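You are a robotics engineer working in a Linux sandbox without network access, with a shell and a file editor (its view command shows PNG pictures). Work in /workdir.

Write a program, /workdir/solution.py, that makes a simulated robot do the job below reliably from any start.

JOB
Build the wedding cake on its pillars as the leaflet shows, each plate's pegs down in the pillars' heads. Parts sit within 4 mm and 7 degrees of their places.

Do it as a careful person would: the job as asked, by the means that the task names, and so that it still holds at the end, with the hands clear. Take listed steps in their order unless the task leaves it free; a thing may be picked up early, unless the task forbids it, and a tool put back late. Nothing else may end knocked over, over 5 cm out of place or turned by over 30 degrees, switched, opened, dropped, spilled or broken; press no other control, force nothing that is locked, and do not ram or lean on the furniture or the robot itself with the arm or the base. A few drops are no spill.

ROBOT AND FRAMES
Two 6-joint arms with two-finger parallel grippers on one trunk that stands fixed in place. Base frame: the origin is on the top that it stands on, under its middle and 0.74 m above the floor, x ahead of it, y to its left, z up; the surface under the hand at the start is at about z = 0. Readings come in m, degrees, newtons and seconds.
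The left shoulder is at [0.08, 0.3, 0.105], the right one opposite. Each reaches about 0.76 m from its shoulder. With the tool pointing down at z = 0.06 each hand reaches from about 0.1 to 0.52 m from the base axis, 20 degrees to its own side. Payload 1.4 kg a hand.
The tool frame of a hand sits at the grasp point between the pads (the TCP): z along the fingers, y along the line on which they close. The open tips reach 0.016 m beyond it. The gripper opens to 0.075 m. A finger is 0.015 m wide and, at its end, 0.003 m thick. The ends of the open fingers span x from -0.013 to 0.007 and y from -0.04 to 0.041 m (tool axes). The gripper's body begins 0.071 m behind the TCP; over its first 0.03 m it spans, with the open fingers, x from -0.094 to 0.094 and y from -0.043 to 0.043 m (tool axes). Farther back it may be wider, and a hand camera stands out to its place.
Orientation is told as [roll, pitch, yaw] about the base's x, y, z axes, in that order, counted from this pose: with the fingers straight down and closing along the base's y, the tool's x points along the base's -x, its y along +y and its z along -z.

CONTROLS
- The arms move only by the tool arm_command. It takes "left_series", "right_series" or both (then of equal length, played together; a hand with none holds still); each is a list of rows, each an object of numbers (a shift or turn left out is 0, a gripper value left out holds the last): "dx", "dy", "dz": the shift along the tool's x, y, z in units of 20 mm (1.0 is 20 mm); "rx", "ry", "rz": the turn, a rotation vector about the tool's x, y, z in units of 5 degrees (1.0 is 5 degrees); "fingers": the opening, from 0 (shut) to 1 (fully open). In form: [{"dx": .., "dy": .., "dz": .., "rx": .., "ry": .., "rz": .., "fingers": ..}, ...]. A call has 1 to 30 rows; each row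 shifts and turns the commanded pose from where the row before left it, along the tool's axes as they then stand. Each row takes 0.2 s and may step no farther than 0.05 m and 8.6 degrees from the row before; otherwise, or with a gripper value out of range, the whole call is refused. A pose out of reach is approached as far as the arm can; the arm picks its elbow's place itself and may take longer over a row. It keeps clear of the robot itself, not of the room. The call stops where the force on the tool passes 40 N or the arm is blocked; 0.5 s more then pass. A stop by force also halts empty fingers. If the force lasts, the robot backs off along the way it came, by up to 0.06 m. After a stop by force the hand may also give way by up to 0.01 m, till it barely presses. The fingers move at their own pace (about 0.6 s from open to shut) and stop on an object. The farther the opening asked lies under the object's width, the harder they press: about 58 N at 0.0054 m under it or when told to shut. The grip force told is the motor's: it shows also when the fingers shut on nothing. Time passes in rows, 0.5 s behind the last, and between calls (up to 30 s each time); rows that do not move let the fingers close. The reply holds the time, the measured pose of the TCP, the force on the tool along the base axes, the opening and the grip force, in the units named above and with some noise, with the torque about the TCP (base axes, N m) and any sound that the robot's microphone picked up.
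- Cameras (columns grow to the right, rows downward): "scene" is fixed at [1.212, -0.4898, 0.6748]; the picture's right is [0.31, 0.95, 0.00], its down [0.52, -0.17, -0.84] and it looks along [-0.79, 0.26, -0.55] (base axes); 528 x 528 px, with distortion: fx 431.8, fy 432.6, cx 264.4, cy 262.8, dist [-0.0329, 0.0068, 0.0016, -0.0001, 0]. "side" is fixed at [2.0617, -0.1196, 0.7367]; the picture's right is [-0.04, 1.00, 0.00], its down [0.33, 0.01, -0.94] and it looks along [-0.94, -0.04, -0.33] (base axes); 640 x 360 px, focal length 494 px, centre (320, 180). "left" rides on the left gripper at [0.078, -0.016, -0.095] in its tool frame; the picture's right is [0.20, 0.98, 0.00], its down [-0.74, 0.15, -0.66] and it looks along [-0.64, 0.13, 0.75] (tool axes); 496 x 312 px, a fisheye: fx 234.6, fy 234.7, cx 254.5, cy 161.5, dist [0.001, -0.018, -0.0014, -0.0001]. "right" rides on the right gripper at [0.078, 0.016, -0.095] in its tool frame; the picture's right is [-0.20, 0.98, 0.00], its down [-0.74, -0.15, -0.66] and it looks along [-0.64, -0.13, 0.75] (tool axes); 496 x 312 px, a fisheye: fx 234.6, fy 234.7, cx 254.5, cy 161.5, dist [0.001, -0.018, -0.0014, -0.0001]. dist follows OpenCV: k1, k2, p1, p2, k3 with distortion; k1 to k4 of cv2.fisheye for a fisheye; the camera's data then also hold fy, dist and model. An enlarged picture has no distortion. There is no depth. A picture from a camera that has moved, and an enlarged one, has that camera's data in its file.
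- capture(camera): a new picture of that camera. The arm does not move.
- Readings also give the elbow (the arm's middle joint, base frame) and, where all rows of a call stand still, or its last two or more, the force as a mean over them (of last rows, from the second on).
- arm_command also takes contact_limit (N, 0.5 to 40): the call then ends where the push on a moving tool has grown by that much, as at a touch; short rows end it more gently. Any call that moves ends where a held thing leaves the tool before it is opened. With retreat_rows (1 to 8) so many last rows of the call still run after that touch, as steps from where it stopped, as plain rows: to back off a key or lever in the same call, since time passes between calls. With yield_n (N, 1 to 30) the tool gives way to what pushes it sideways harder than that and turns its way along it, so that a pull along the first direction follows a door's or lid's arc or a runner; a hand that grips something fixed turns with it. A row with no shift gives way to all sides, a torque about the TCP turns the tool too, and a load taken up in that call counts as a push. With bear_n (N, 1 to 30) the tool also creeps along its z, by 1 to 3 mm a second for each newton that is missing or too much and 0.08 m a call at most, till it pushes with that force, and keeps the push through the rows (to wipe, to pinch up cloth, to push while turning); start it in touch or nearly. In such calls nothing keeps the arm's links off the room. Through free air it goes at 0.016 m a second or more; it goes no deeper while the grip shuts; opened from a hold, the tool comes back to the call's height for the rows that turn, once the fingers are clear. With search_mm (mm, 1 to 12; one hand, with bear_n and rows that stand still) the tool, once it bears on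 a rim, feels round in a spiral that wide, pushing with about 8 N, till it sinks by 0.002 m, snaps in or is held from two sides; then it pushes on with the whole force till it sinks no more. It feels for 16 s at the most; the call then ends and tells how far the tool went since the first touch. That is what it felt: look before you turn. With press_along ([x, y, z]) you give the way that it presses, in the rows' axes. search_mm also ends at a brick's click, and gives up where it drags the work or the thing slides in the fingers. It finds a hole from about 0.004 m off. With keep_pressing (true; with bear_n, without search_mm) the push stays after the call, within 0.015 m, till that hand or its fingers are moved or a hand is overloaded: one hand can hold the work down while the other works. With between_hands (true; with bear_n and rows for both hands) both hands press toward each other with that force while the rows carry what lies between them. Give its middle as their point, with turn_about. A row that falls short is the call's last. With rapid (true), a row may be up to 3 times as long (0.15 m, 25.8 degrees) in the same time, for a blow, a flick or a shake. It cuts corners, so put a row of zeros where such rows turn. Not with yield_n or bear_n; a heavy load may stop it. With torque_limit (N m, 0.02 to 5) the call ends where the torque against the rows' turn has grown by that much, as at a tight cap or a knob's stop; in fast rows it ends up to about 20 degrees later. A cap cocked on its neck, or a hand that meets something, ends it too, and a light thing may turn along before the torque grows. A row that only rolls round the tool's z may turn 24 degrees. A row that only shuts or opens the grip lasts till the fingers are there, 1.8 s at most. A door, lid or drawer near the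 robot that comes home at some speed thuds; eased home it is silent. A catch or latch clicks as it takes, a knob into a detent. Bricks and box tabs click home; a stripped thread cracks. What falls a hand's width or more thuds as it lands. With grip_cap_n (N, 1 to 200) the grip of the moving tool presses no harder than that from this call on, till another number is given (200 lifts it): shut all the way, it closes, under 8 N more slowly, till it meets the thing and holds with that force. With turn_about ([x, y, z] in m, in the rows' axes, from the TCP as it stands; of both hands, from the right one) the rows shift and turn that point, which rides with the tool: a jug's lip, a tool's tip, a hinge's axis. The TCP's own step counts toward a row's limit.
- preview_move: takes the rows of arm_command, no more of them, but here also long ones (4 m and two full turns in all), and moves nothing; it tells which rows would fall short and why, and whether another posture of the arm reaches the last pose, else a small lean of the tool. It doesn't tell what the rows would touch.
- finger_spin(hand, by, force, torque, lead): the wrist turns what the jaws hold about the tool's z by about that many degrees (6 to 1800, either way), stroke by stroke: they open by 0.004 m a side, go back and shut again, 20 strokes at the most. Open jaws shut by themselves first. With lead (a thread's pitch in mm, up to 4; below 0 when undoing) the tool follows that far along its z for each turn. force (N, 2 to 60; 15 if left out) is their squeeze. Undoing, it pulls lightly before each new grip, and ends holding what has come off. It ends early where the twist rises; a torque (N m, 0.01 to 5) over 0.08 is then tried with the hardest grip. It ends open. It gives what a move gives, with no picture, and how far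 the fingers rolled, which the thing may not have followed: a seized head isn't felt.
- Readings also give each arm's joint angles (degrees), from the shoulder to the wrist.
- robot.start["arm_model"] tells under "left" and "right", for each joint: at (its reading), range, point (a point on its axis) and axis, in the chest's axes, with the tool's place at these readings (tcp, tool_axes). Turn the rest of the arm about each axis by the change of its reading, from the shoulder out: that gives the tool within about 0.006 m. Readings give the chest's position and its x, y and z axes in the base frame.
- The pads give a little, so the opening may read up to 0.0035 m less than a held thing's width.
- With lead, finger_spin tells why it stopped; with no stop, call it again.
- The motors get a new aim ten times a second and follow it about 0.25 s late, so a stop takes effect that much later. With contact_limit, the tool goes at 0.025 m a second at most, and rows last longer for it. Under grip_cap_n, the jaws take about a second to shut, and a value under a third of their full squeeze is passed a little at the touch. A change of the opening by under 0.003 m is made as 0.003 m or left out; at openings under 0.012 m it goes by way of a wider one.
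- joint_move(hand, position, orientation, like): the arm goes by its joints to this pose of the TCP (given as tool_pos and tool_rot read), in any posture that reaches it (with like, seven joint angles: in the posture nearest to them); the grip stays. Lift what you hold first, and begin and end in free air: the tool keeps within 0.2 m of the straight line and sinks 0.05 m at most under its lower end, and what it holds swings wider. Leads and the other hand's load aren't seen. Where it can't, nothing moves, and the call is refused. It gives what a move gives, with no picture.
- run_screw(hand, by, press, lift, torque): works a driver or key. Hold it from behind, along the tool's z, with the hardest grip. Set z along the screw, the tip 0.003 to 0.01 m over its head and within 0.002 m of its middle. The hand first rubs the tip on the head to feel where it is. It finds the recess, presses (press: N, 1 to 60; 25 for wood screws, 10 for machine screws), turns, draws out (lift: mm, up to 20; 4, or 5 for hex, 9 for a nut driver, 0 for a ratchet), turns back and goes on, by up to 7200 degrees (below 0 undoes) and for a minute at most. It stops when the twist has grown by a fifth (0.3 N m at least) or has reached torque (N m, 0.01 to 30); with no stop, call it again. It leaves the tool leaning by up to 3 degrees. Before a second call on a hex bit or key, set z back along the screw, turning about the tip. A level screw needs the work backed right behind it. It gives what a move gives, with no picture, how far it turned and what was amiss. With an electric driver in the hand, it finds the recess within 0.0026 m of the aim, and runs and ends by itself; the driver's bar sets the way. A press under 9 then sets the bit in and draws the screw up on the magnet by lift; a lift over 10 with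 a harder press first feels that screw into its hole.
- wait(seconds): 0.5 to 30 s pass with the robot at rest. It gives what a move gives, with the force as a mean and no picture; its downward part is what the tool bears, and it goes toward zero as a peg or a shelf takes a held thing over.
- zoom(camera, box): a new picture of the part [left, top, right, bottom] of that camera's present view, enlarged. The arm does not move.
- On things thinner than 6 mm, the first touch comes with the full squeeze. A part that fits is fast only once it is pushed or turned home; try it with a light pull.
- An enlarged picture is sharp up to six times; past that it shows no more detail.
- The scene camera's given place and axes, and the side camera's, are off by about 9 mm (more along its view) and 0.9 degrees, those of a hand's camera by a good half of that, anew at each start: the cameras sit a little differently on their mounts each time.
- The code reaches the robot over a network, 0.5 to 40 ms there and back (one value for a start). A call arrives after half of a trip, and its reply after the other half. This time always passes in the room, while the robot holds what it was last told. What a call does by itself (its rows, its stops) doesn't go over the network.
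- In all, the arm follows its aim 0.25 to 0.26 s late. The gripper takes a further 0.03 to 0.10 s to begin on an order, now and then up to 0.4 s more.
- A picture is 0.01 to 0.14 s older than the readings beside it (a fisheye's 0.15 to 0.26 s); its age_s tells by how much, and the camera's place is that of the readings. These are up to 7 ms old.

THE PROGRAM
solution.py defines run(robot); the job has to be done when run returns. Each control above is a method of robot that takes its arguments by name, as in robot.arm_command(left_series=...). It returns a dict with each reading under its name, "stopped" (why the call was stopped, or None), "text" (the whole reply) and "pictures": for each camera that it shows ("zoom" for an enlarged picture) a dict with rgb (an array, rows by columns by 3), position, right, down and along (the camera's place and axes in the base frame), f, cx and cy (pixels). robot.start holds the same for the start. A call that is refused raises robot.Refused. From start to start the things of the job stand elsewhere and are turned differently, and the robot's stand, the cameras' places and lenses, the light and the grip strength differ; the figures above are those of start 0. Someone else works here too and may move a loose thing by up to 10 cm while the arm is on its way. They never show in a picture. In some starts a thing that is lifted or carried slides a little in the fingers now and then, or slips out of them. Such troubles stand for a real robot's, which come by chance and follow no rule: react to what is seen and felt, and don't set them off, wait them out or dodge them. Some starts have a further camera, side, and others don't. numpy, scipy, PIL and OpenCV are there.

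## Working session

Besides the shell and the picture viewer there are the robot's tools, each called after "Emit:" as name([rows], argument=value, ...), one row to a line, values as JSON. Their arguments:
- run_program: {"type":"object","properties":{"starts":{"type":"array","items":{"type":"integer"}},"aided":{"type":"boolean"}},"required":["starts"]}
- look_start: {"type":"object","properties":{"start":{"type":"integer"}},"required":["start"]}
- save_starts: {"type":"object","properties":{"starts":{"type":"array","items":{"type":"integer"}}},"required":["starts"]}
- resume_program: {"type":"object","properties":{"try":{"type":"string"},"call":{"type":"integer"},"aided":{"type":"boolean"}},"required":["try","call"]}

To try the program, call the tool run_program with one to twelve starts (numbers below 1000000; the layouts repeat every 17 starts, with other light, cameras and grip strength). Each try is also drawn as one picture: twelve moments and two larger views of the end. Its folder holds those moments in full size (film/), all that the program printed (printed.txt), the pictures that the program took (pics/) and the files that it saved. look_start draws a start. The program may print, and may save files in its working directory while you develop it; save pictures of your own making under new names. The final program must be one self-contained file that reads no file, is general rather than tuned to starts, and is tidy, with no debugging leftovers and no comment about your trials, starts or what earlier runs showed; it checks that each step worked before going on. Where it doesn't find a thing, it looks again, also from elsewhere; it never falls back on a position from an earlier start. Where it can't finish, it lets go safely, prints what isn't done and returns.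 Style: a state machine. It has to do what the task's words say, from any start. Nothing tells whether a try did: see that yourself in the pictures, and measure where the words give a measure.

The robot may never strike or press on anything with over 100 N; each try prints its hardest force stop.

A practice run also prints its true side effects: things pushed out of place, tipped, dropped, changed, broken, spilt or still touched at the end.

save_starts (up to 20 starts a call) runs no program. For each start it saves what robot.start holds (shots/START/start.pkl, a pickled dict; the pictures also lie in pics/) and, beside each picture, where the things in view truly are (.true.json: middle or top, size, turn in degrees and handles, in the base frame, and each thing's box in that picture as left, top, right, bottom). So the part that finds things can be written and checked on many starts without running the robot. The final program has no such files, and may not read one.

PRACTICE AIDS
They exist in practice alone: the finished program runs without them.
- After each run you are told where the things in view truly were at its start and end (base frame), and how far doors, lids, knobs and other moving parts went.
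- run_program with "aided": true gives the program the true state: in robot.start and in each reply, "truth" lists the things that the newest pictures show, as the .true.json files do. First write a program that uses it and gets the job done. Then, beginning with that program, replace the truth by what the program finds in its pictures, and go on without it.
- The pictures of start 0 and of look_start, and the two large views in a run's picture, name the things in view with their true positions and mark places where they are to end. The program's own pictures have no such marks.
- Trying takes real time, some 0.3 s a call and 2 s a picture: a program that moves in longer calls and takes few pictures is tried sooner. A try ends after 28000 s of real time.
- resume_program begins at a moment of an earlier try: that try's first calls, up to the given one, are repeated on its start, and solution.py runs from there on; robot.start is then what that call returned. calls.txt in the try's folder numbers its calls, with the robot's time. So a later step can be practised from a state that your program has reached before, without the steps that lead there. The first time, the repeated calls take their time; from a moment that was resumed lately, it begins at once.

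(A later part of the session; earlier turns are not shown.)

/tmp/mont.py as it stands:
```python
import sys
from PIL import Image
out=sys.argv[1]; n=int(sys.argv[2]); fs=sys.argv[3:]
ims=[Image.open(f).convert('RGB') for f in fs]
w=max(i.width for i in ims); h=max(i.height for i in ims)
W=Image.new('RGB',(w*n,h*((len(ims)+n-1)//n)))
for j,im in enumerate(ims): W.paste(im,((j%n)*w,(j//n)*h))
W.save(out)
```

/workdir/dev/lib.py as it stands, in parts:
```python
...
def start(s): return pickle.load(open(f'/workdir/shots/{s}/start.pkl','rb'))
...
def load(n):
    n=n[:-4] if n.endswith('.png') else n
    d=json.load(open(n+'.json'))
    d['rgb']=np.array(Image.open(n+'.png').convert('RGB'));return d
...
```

```bash
cd /workdir; cat dev/e6.py dev/e7.py dev/shapefit.py; python3 -c "
import pickle
s=pickle.load(open('shots/0/start.pkl','rb'))
print(s.keys())
import pprint; pprint.pprint(s['arm_model'],width=200)
for k,v in s['pictures'].items(): print(k,{a:b for a,b in v.items() if a!='rgb'})
"; ls runs; ls shots/0/pics; cat shots/0/pics/000_scene.true.json | head -c 3000
```

```text
def rimpose(tier,e,roll,b=0,w=.016,gap=.001):
    R=pointing(0,np.pi/2-e,roll);up=np.sign(R[2,1])
    tips=apply(R,np.array([[-.006,up*w/2,.016],[.007,up*w/2,.016]]));c=tips[np.argmax(tips@radial(b))] if abs(b)>.05 else tips.mean(0)
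    p=-(tier.radius+gap)*radial(b)-c;p[2]=.0015-apply(R,np.array([[0,-up*(w/2+.003),.016]]))[0,2]
    return frame(p)@R
def tiertest(s,tier,name,e,rolls=(90,-90),bs=(0,)):
    arm=s.arm;best=(-1,)
    for roll in rolls:
      for b in bs:
        G=rimpose(tier,e,roll*DEG,b*DEG);a=np.arange(-90,91,3)*DEG
        T=standing(origin(s.poses[tier.name]),a)@G;q=s.kin.inverse(T);ok=s.kin.slack(q)>4*DEG
        if not ok.any(): continue
        P,r=arm_spheres(s.kin,q[ok]);cl=clearance(P,r,s.solids()[1:]);i=cl.argmax()
        if cl[i]>best[0]: best=(cl[i],a[ok][i],G,roll,b)
    _,a,G,roll,b=best;log('plan',best[0],np.degrees(a),roll,b)
    h=radial(a);T=standing(origin(s.poses[tier.name]),a)@G
    def snap(tag,pose):
        show(arm,tag);v=s.eyes.look('scene',origin(pose)+.03*Z,.14);save('s_'+tag,v,arm)
        t=s.truth(name)[0];log('   truth',t['centre'],t['yaw'],t['tilt'],t['foot_top_z'])
        F=fit([v],tier.edges,pose,[.1]*3+[.02]*3,reaches=(30,20,12,8,4,2));log('   scene',fmt(F.pose),round(F.support,2),'in tool',np.round(origin(inv(arm.pose)@F.pose@frame(.014*Z))*1e3,1),np.round(np.degrees(np.arcsin((inv(arm.pose)@F.pose)[[0,2],2])),1))
        save('h_'+tag,s.eyes.look('right',origin(arm.pose)+.01*h,.06),arm);return F.pose
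    arm.swing(frame(.13*Z-.02*h)@T,opening=.016);arm.move(frame(.02*Z-.022*h)@T);arm.rest()
    P=s.poses[tier.name];v=s.eyes.look('right',origin(P)+.03*Z,tier.plate+.02)
    F=fit([v],tier.edges,P,[.005]*3+[.005]*3);log('hand',diff(F.pose,P),F.support,F.count);_Image.fromarray(overlay(v,[(tier.edges,F.pose)])).save('pre.png')
    T=frame(origin(F.pose)-origin(P))@T
    arm.move(frame(-.02*h+.001*Z)@T,.01);arm.settle(frame(-.02*h+.001*Z)@T);show(arm,'low')
    arm.shift(frame(-.008*h)@T,.005);arm.settle(frame(-.008*h)@T);arm.shift(T,.004);arm.settle(T,tries=2);P=snap('in',P)
    arm.rest(3,opening=0);P=snap('shut',P)
    tip=frame(.010*Z);axis=np.cross(Z,h)
    for k,(dz,de) in enumerate(((.015,.3),(.03,.5),(.06,.8),(.11,1))):
        T2=frame(origin(T@tip)+dz*Z)@turn(axis,-e*de)@frame(rotation=T[:3,:3])@inv(tip)
        before=arm.pose;arm.move(T2,.008);arm.rest()
        P=snap(f'up{k}',arm.pose@inv(before)@P if k>1 else frame(origin(arm.pose)-origin(before))@P)
    for k in range(2):
        arm.reply=s.robot.wait(seconds=15);P=snap(f'wait{k}',P)
    before=arm.pose;arm.move(frame(.06*Z-.05*h)@T2);arm.rest();P=snap('moved',arm.pose@inv(before)@P)
    arm.move(T2);arm.move(frame(origin(T@tip)+.03*Z)@turn(axis,-e*.5)@frame(rotation=T[:3,:3])@inv(tip),.01);arm.move(frame(.004*Z)@T,.006);arm.rest(3,opening=.016);arm.move(frame(-.025*h+.003*Z)@T,.01);arm.move(frame(-.025*h+.15*Z)@T)
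def run(robot):
    s=Rig(robot);s.calibrate();s.dump()
    tiertest(s,MIDDLE,'middle cake tier',25*DEG)
    s.park()

def part(s,name,i,grip_z,foot_z,tilt,socket,cap,tag,az=None):
    arm=s.arm;off=origin(s.poses[BOTTOM.name])-origin(s.true('bottom cake tier'))
    t=s.tr[name][i];c=np.array(t['centre'])*[1,1,0]+off;size=t['size'];log('==',name,t)
    a=np.arange(-30,150,5)*DEG if az is None else np.array([az]);T=frame(c+grip_z*Z)@pointing(a,tilt*DEG+0*a);q=s.kin.inverse(T);ok=s.kin.slack(q)>5*DEG
    P,r=arm_spheres(s.kin,q[ok]);others=[Post(np.array(u['centre'])+off,max(u['size'][:2])/2,0,u['foot_top_z'][1]) for n in('tall cake pillar','short cake pillar','rose posy','heart topper') for u in s.tr[n] if u is not t]
    F=apply(T[ok],np.r_[finger_points(size[1]+.016,1),finger_points(size[1]+.016,-1)])
    cl=np.minimum(np.minimum(clearance(P,r,s.solids()[:-2]+others),clearance(F,0,others)),.02)-.005*abs(a[ok]-q[ok,0]);i=cl.argmax();T=T[ok][i];log('pick az',a[ok][i]/DEG,cl[i])
    def snap(k,at):
        show(arm,k);tr=s.truth(name);u=min(tr,key=lambda u:norm(np.array(u['centre'])+off-at))
        log('   truth',u['centre'],u['yaw'],u['tilt'],u['foot_top_z'],'rel tcp',np.round((np.array(u['centre'])+off-origin(arm.pose))*1e3,1))
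        save(f'{tag}_{k}_s',s.eyes.look('scene',at,.07),arm,u);save(f'{tag}_{k}_h',s.eyes.look('right',at,.05),arm,u);return np.array(u['centre'])+off
    w=size[1]+.016
    arm.swing(frame(.16*Z)@T,opening=w);arm.move(frame(.06*Z)@T);arm.rest();snap('pre',c+.05*Z)
    arm.move(T,.01);arm.settle(T);snap('at',c+.05*Z)
    arm.rest(6,opening=0,grip_cap_n=cap);snap('shut',c+.05*Z)
    arm.move(frame(.01*Z)@T,.004);show(arm,'1cm');arm.move(frame(.03*Z)@T,.006);arm.rest();snap('out',c+.07*Z)
    arm.move(frame(.07*Z)@T);arm.rest();snap('up',c+.11*Z);arm.move(frame(.14*Z)@T)
    if socket is None: socket=c+.031*Z;G=T
    else:
        azp=np.arctan2(*(socket-s.kin.foot)[1::-1]);G=frame(socket+(grip_z-.031)*Z)@pointing(azp,tilt*DEG)
    arm.swing(frame(.09*Z)@G);arm.move(frame(.03*Z)@G,.01);arm.settle(frame(.03*Z)@G);p=snap('hover',socket+.04*Z)
    e=(socket-p)*[1,1,0];log('fix',e*1e3);G=frame(e)@G
    for dz in (.025,.018,.01,.003):
        arm.shift(frame(dz*Z)@G,.004);arm.settle(frame(dz*Z)@G,tries=1);show(arm,f'dz{dz}')
    for k in range(3): arm.play([frame(-.003*Z)@arm.command]);show(arm,'press')
    snap('down',socket+.025*Z)
    arm.rest(4,opening=w);snap('open',socket+.025*Z);arm.move(frame(.07*Z)@G,.01);arm.rest();snap('left',socket+.025*Z);arm.move(frame(.1*Z)@G)
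def run(robot):
    s=Rig(robot);s.calibrate(6);s.dump()
    v=s.eyes.look('scene',origin(s.poses[BOTTOM.name])+.03*Z,.25);F=s.locate(v,BOTTOM,s.poses[BOTTOM.name],.11)
    if norm(origin(F.pose)-origin(s.poses[BOTTOM.name]))>.005: log('MOVED',fmt(F.pose));return
    S=apply(s.poses[BOTTOM.name],BOTTOM.sockets)
    part(s,'rose posy',0,.062,0,30,S[3],10,'posy')
    part(s,'tall cake pillar',0,.078,0,30,S[0],20,'tall')
    part(s,'short cake pillar',0,.064,0,35,None,20,'short')
    part(s,'heart topper',0,.048,0,40,None,20,'heart',az=np.radians(s.tr['heart topper'][0]['yaw']))
    s.park()
from lib import *
def shapefit(items,make,G,keys,spread,reaches=(10,6,4,3,2,2),verbose=True):
    """items: list of [views, pose, extra]; make(G,extra,view)->shape. Fits shape keys (mm) and poses."""
    for reach in reaches:
        H=np.eye(len(keys))*0.05;g=np.zeros(len(keys));st=[];allr=[]
        for it in items:
            A=[];B=[];r=[]
            for v in it[0]:
                pose=it[1];eye=origin(inv(pose)@v.pose);e=make(G,it[2],v)(eye);P=apply(pose,e.points);px,n=v.trace(e,pose)
                keep=v.inside(px);keep[keep]=v.covered[tuple(px[keep].astype(int).T[::-1])]==0
                off,s=v.nearest_edges(px,n,e.colours,reach);keep&=s>2
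                f=lambda Q:((v.project(Q)-px)*n).sum(1)[keep]
                A.append(np.array([f(apply(pose@twist(d),e.points))/1e-5 for d in np.eye(6)*1e-5]).T)
                cols=[]
                for k in keys:
                    e2=make({**G,k:G[k]+1e-4},it[2],v)(eye)
                    cols.append(f(apply(pose,e2.points))/1e-4 if len(e2.points)==len(e.points) else np.zeros(keep.sum()))
                B.append(np.array(cols).T);r.append(off[keep])
            A,B,r=map(np.concatenate,(A,B,r));w=1/(1+(r/(reach/4))**2);allr.append(r)
            Hi=np.linalg.inv(A.T@(A*w[:,None])+np.diag(np.array(spread)**-2.));AB=A.T@(B*w[:,None]);ga=A.T@(w*r)
            H+=B.T@(B*w[:,None])-AB.T@Hi@AB;g+=B.T@(w*r)-AB.T@Hi@ga;st.append((Hi,AB,ga))
        d=np.linalg.solve(H,g)
        for k,x in zip(keys,d):G[k]+=x
        for it,(Hi,AB,ga) in zip(items,st): it[1]=it[1]@twist(Hi@(ga-AB@d))
        if verbose: print(reach,np.median(abs(np.concatenate(allr))).round(2),{k:round(float(G[k]),2) for k in keys})
    print('sd',(np.sqrt(np.diag(np.linalg.inv(H)))*.3).round(2))
    return G
dict_keys(['stopped', 'text', 'time', 'left_tool_pos', 'left_tool_rot', 'left_force', 'left_torque', 'left_grip_width', 'left_finger_force', 'left_joint angles', 'left_elbow', 'right_tool_pos', 'right_tool_rot', 'right_force', 'right_torque', 'right_grip_width', 'right_finger_force', 'right_joint angles', 'right_elbow', 'chest position', 'chest axes', 'pictures', 'arm_model'])
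{'left': {'at': [0.26, 24.58, 0.0, 78.26, 76.79, 89.79, 0.26],
          'axis': [[0.0, 0.0, -1.0], [0.0046, 1.0, 0.0], [0.0, 0.0, 0.0], [0.0046, 1.0, 0.0], [0.0046, 1.0, 0.0], [1.0, -0.0046, 0.0064], [-0.0064, 0.0038, 1.0]],
          'point': [[0.06, 0.3, -0.0409], [0.08, 0.2999, 0.0], [0.08, 0.2999, 0.0], [0.1898, 0.2994, 0.2401], [0.442, 0.2982, 0.2442], [0.482, 0.2981, 0.1704], [0.4427, 0.2981, 0.1349]],
          'range': [[-148.0, 173.0], [-88.0, 118.0], [0.0, 0.0], [2.0, 175.0], [-88.0, 88.0], [2.0, 178.0], [-118.0, 118.0]],
          'slides': [False, False, False, False, False, False, False],
          'tcp': [0.3996, 0.2976, 0.0036],
          'tool_axes': [[-1.0, -0.0001, -0.0064], [0.0, 1.0, -0.0038], [0.0064, -0.0038, -1.0]]},
 'right': {'at': [0.23, 24.89, 0.0, 72.7, 82.46, 89.88, 0.34],
           'axis': [[0.0, 0.0, 1.0], [-0.0041, 1.0, 0.0], [0.0, 0.0, 0.0], [-0.0041, 1.0, 0.0], [-0.0041, 1.0, 0.0], [-1.0, -0.0041, 0.0011], [-0.0011, 0.0021, -1.0]],
           'point': [[0.06, -0.3, -0.0409], [0.08, -0.2999, 0.0], [0.08, -0.2999, 0.0], [0.1911, -0.2994, 0.2395], [0.4419, -0.2984, 0.2666], [0.4813, -0.2983, 0.1925], [0.4418, -0.2984, 0.1573]],
           'range': [[-148.0, 173.0], [-88.0, 118.0], [0.0, 0.0], [2.0, 175.0], [-88.0, 88.0], [2.0, 178.0], [-118.0, 118.0]],
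           'slides': [False, False, False, False, False, False, False],
           'tcp': [0.3977, -0.298, 0.0263],
           'tool_axes': [[-1.0, 0.0019, 0.0011], [0.0019, 1.0, 0.0021], [-0.0011, 0.0021, -1.0]]}}
scene {'position': array([ 1.212 , -0.4898,  0.6748]), 'right': array([0.3124, 0.95  , 0.    ]), 'down': array([ 0.5214, -0.1714, -0.8359]), 'along': array([-0.7941,  0.2611, -0.5488]), 'f': 431.8, 'cx': 264.4, 'cy': 262.8, 'fy': 432.6, 'dist': array([-0.0329,  0.0068,  0.0016, -0.0001,  0.    ]), 'model': 'radial', 'age_s': 0.013}
right {'position': array([ 0.3209, -0.2828,  0.2252]), 'right': array([0.2053, 0.9787, 0.0015]), 'down': array([ 0.7392, -0.1561,  0.6551]), 'along': array([ 0.6414, -0.1333, -0.7556]), 'f': 234.6, 'cx': 254.5, 'cy': 161.5, 'fy': 234.7, 'dist': array([ 0.001 , -0.018 , -0.0014, -0.0001]), 'model': 'fisheye', 'age_s': 0.155}
left {'position': array([0.3208, 0.2815, 0.2038]), 'right': array([-0.2023,  0.9793, -0.0052]), 'down': array([0.7349, 0.1554, 0.6602]), 'along': array([ 0.6473,  0.1298, -0.7511]), 'f': 234.6, 'cx': 254.5, 'cy': 161.5, 'fy': 234.7, 'dist': array([ 0.001 , -0.018 , -0.0014, -0.0001]), 'model': 'fisheye', 'age_s': 0.182}
side {'position': array([ 2.0617, -0.1196,  0.7367]), 'right': array([-0.0439,  0.999 ,  0.    ]), 'down': array([ 0.329 ,  0.0145, -0.9442]), 'along': array([-0.9433, -0.0415, -0.3293]), 'f': 494.5, 'cx': 320.0, 'cy': 180.0, 'age_s': 0.039}
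002_start13
003_start11
004_start0
005_start16
006_start16
007_start16
007_start3
008_start0
008_start12
008_start13
009_start12
010_start13
000_left.json
000_left.png
000_left.true.json
000_right.json
000_right.png
000_right.true.json
000_scene.json
000_scene.png
000_scene.true.json
000_side.json
000_side.png
000_side.true.json
{"time_s": 0.0, "things": [{"name": "bottom cake tier", "centre": [0.376, -0.157, 0.036], "size": [0.244, 0.244, 0.072], "yaw": 133.0, "tilt": 0, "foot_top_z": [0.0, 0.072], "box": [242, 240, 337, 314]}, {"name": "middle cake tier", "centre": [0.599, -0.284, 0.034], "size": [0.172, 0.172, 0.067], "yaw": 138.0, "tilt": 0, "foot_top_z": [0.0, 0.067], "box": [228, 310, 311, 382]}, {"name": "top cake tier", "centre": [0.46, -0.392, 0.031], "size": [0.116, 0.116, 0.062], "yaw": 131.0, "tilt": 0, "foot_top_z": [0.0, 0.062], "box": [179, 291, 230, 336]}, {"name": "tall cake pillar", "centre": [0.278, -0.017, 0.048], "size": [0.024, 0.024, 0.078], "yaw": -48.0, "tilt": 0, "foot_top_z": [0.009, 0.087], "box": [320, 225, 331, 248]}, {"name": "tall cake pillar", "centre": [0.238, 0.028, 0.048], "size": [0.024, 0.024, 0.078], "yaw": -48.0, "tilt": 0, "foot_top_z": [0.009, 0.087], "box": [329, 217, 339, 238]}, {"name": "tall cake pillar", "centre": [0.198, 0.073, 0.048], "size": [0.024, 0.024, 0.078], "yaw": -48.0, "tilt": 0, "foot_top_z": [0.009, 0.087], "box": [337, 209, 347, 230]}, {"name": "short cake pillar", "centre": [0.323, 0.023, 0.04], "size": [0.024, 0.024, 0.062], "yaw": -48.0, "tilt": 0, "foot_top_z": [0.009, 0.071], "box": [340, 236, 351, 254]}, {"name": "short cake pillar", "centre": [0.283, 0.068, 0.04], "size": [0.024, 0.024, 0.062], "yaw": -48.0, "tilt": 0, "foot_top_z": [0.009, 0.071], "box": [349, 227, 358, 244]}, {"name": "short cake pillar",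 "centre": [0.243, 0.113, 0.04], "size": [0.024, 0.024, 0.062], "yaw": -48.0, "tilt": 0, "foot_top_z": [0.009, 0.071], "box": [357, 219, 366, 235]}, {"name": "rose posy", "centre": [0.198, -0.094, 0.04], "size": [0.044, 0.044, 0.061], "yaw": -41.0, "tilt": 0, "foot_top_z": [0.009, 0.07], "box": [282, 223, 297, 238]}, {"name": "heart topper", "centre": [0.13, -0.035, 0.048], "size": [0.05, 0.022, 0.077], "yaw": 139.0, "tilt": 0, "foot_top_z": [0.009, 0.086], "box": [295, 205, 303, 224]}, {"name": "pillar block", "centre": [0.261, 0.048, 0.016], "size": [0.16, 0.1, 0.031], "yaw": 132.0, "tilt": 0, "foot_top_z": [0.0, 0.031], "box": [316, 223, 369, 265]}, {"name": "leaflet", "centre": [0.388, -0.636, 0.133], "size": [0.42, 0.193, 0.265], "yaw": 147.0, "tilt": 0, "foot_top_z": [0.0, 0.265], "box": [-4, 177, 173, 406]}, {"name": "trimmings block", "centre": [0.164, -0.065, 0.016], "size": [0.14, 0.05, 0.031], "yaw": 139.0, "tilt": 0, "foot_top_z": [0.0, 0.031], "box": [278, 217, 309, 240]}]}
```

View /workdir/start0/pics/000_scene.png

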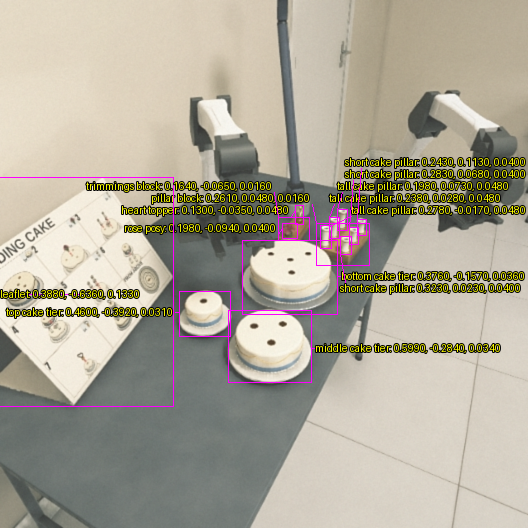

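```bash
cd /workdir/runs/010_start13; python3 -c "
from PIL import Image
print(Image.open('tall_pre_h.png').size,Image.open('tall_pre_s.png').size)"; python3 /tmp/mont.py /tmp/m.png 3 tall_pre_h.png tall_hover_h.png tall_left_h.png tall_pre_s.png tall_hover_s.png tall_left_s.png
```

```text
(496, 496) (528, 528)
```

View /tmp/m.png

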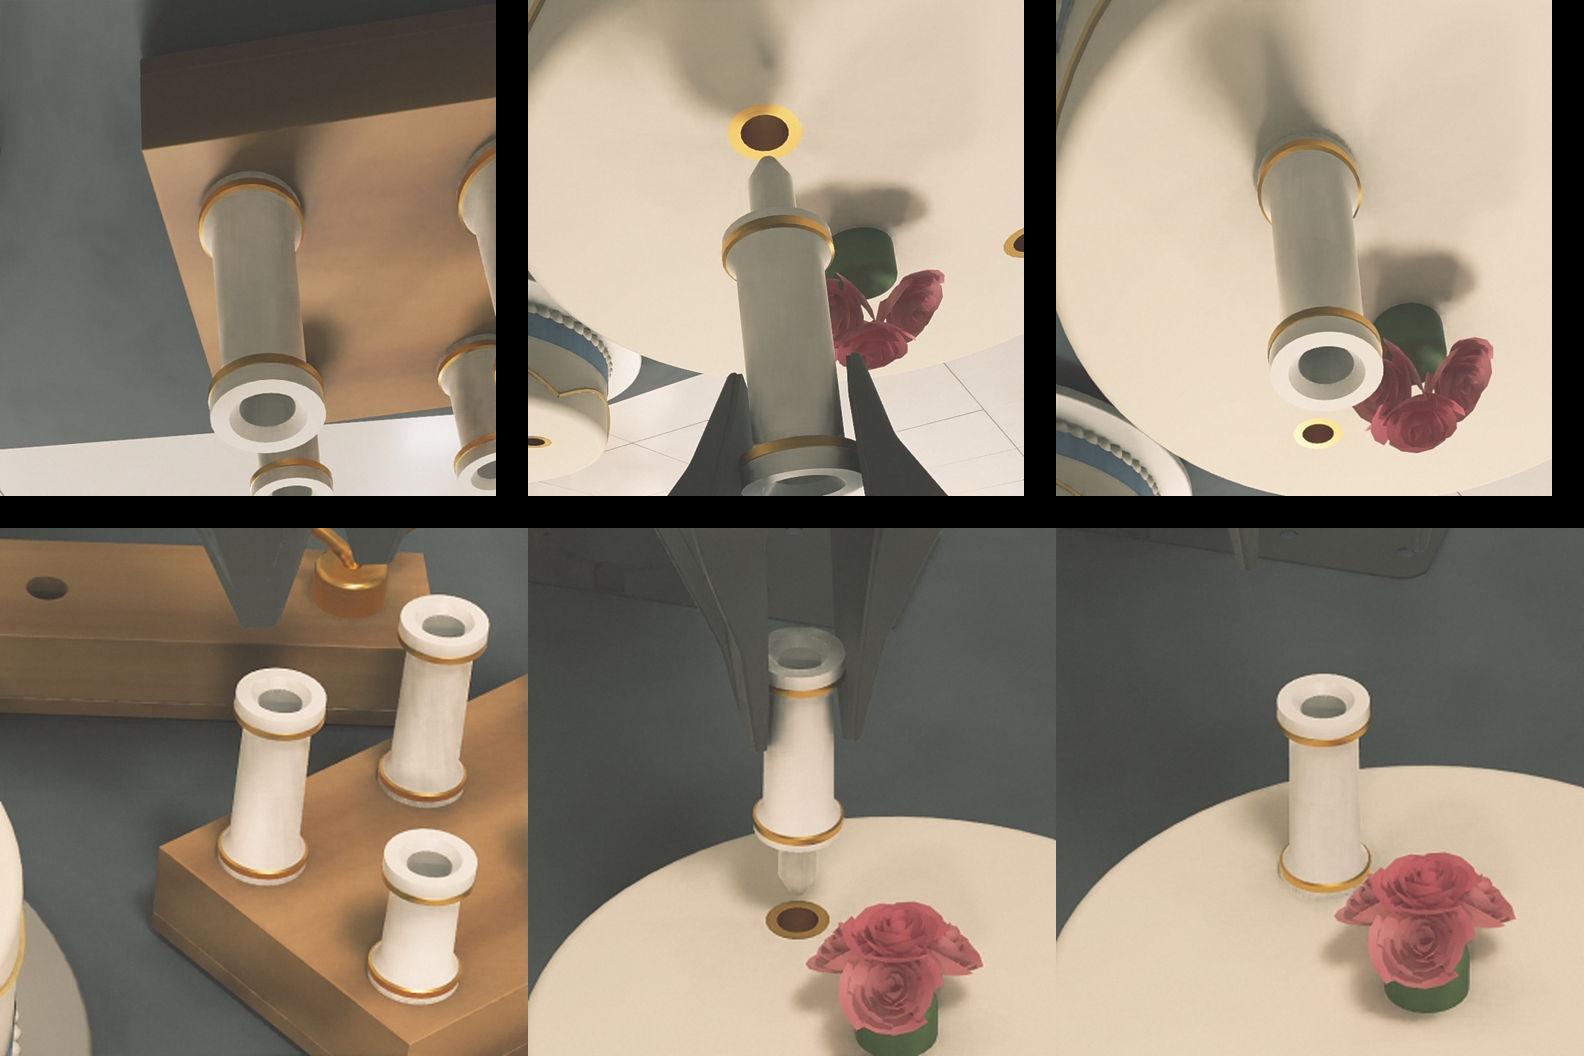

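```bash
cd /workdir/runs/010_start13; python3 /tmp/mont.py /tmp/m.png 4 posy_pre_h.png posy_hover_h.png heart_pre_h.png heart_hover_h.png posy_pre_s.png posy_hover_s.png heart_pre_s.png heart_hover_s.png
```

```text
(no output)
```

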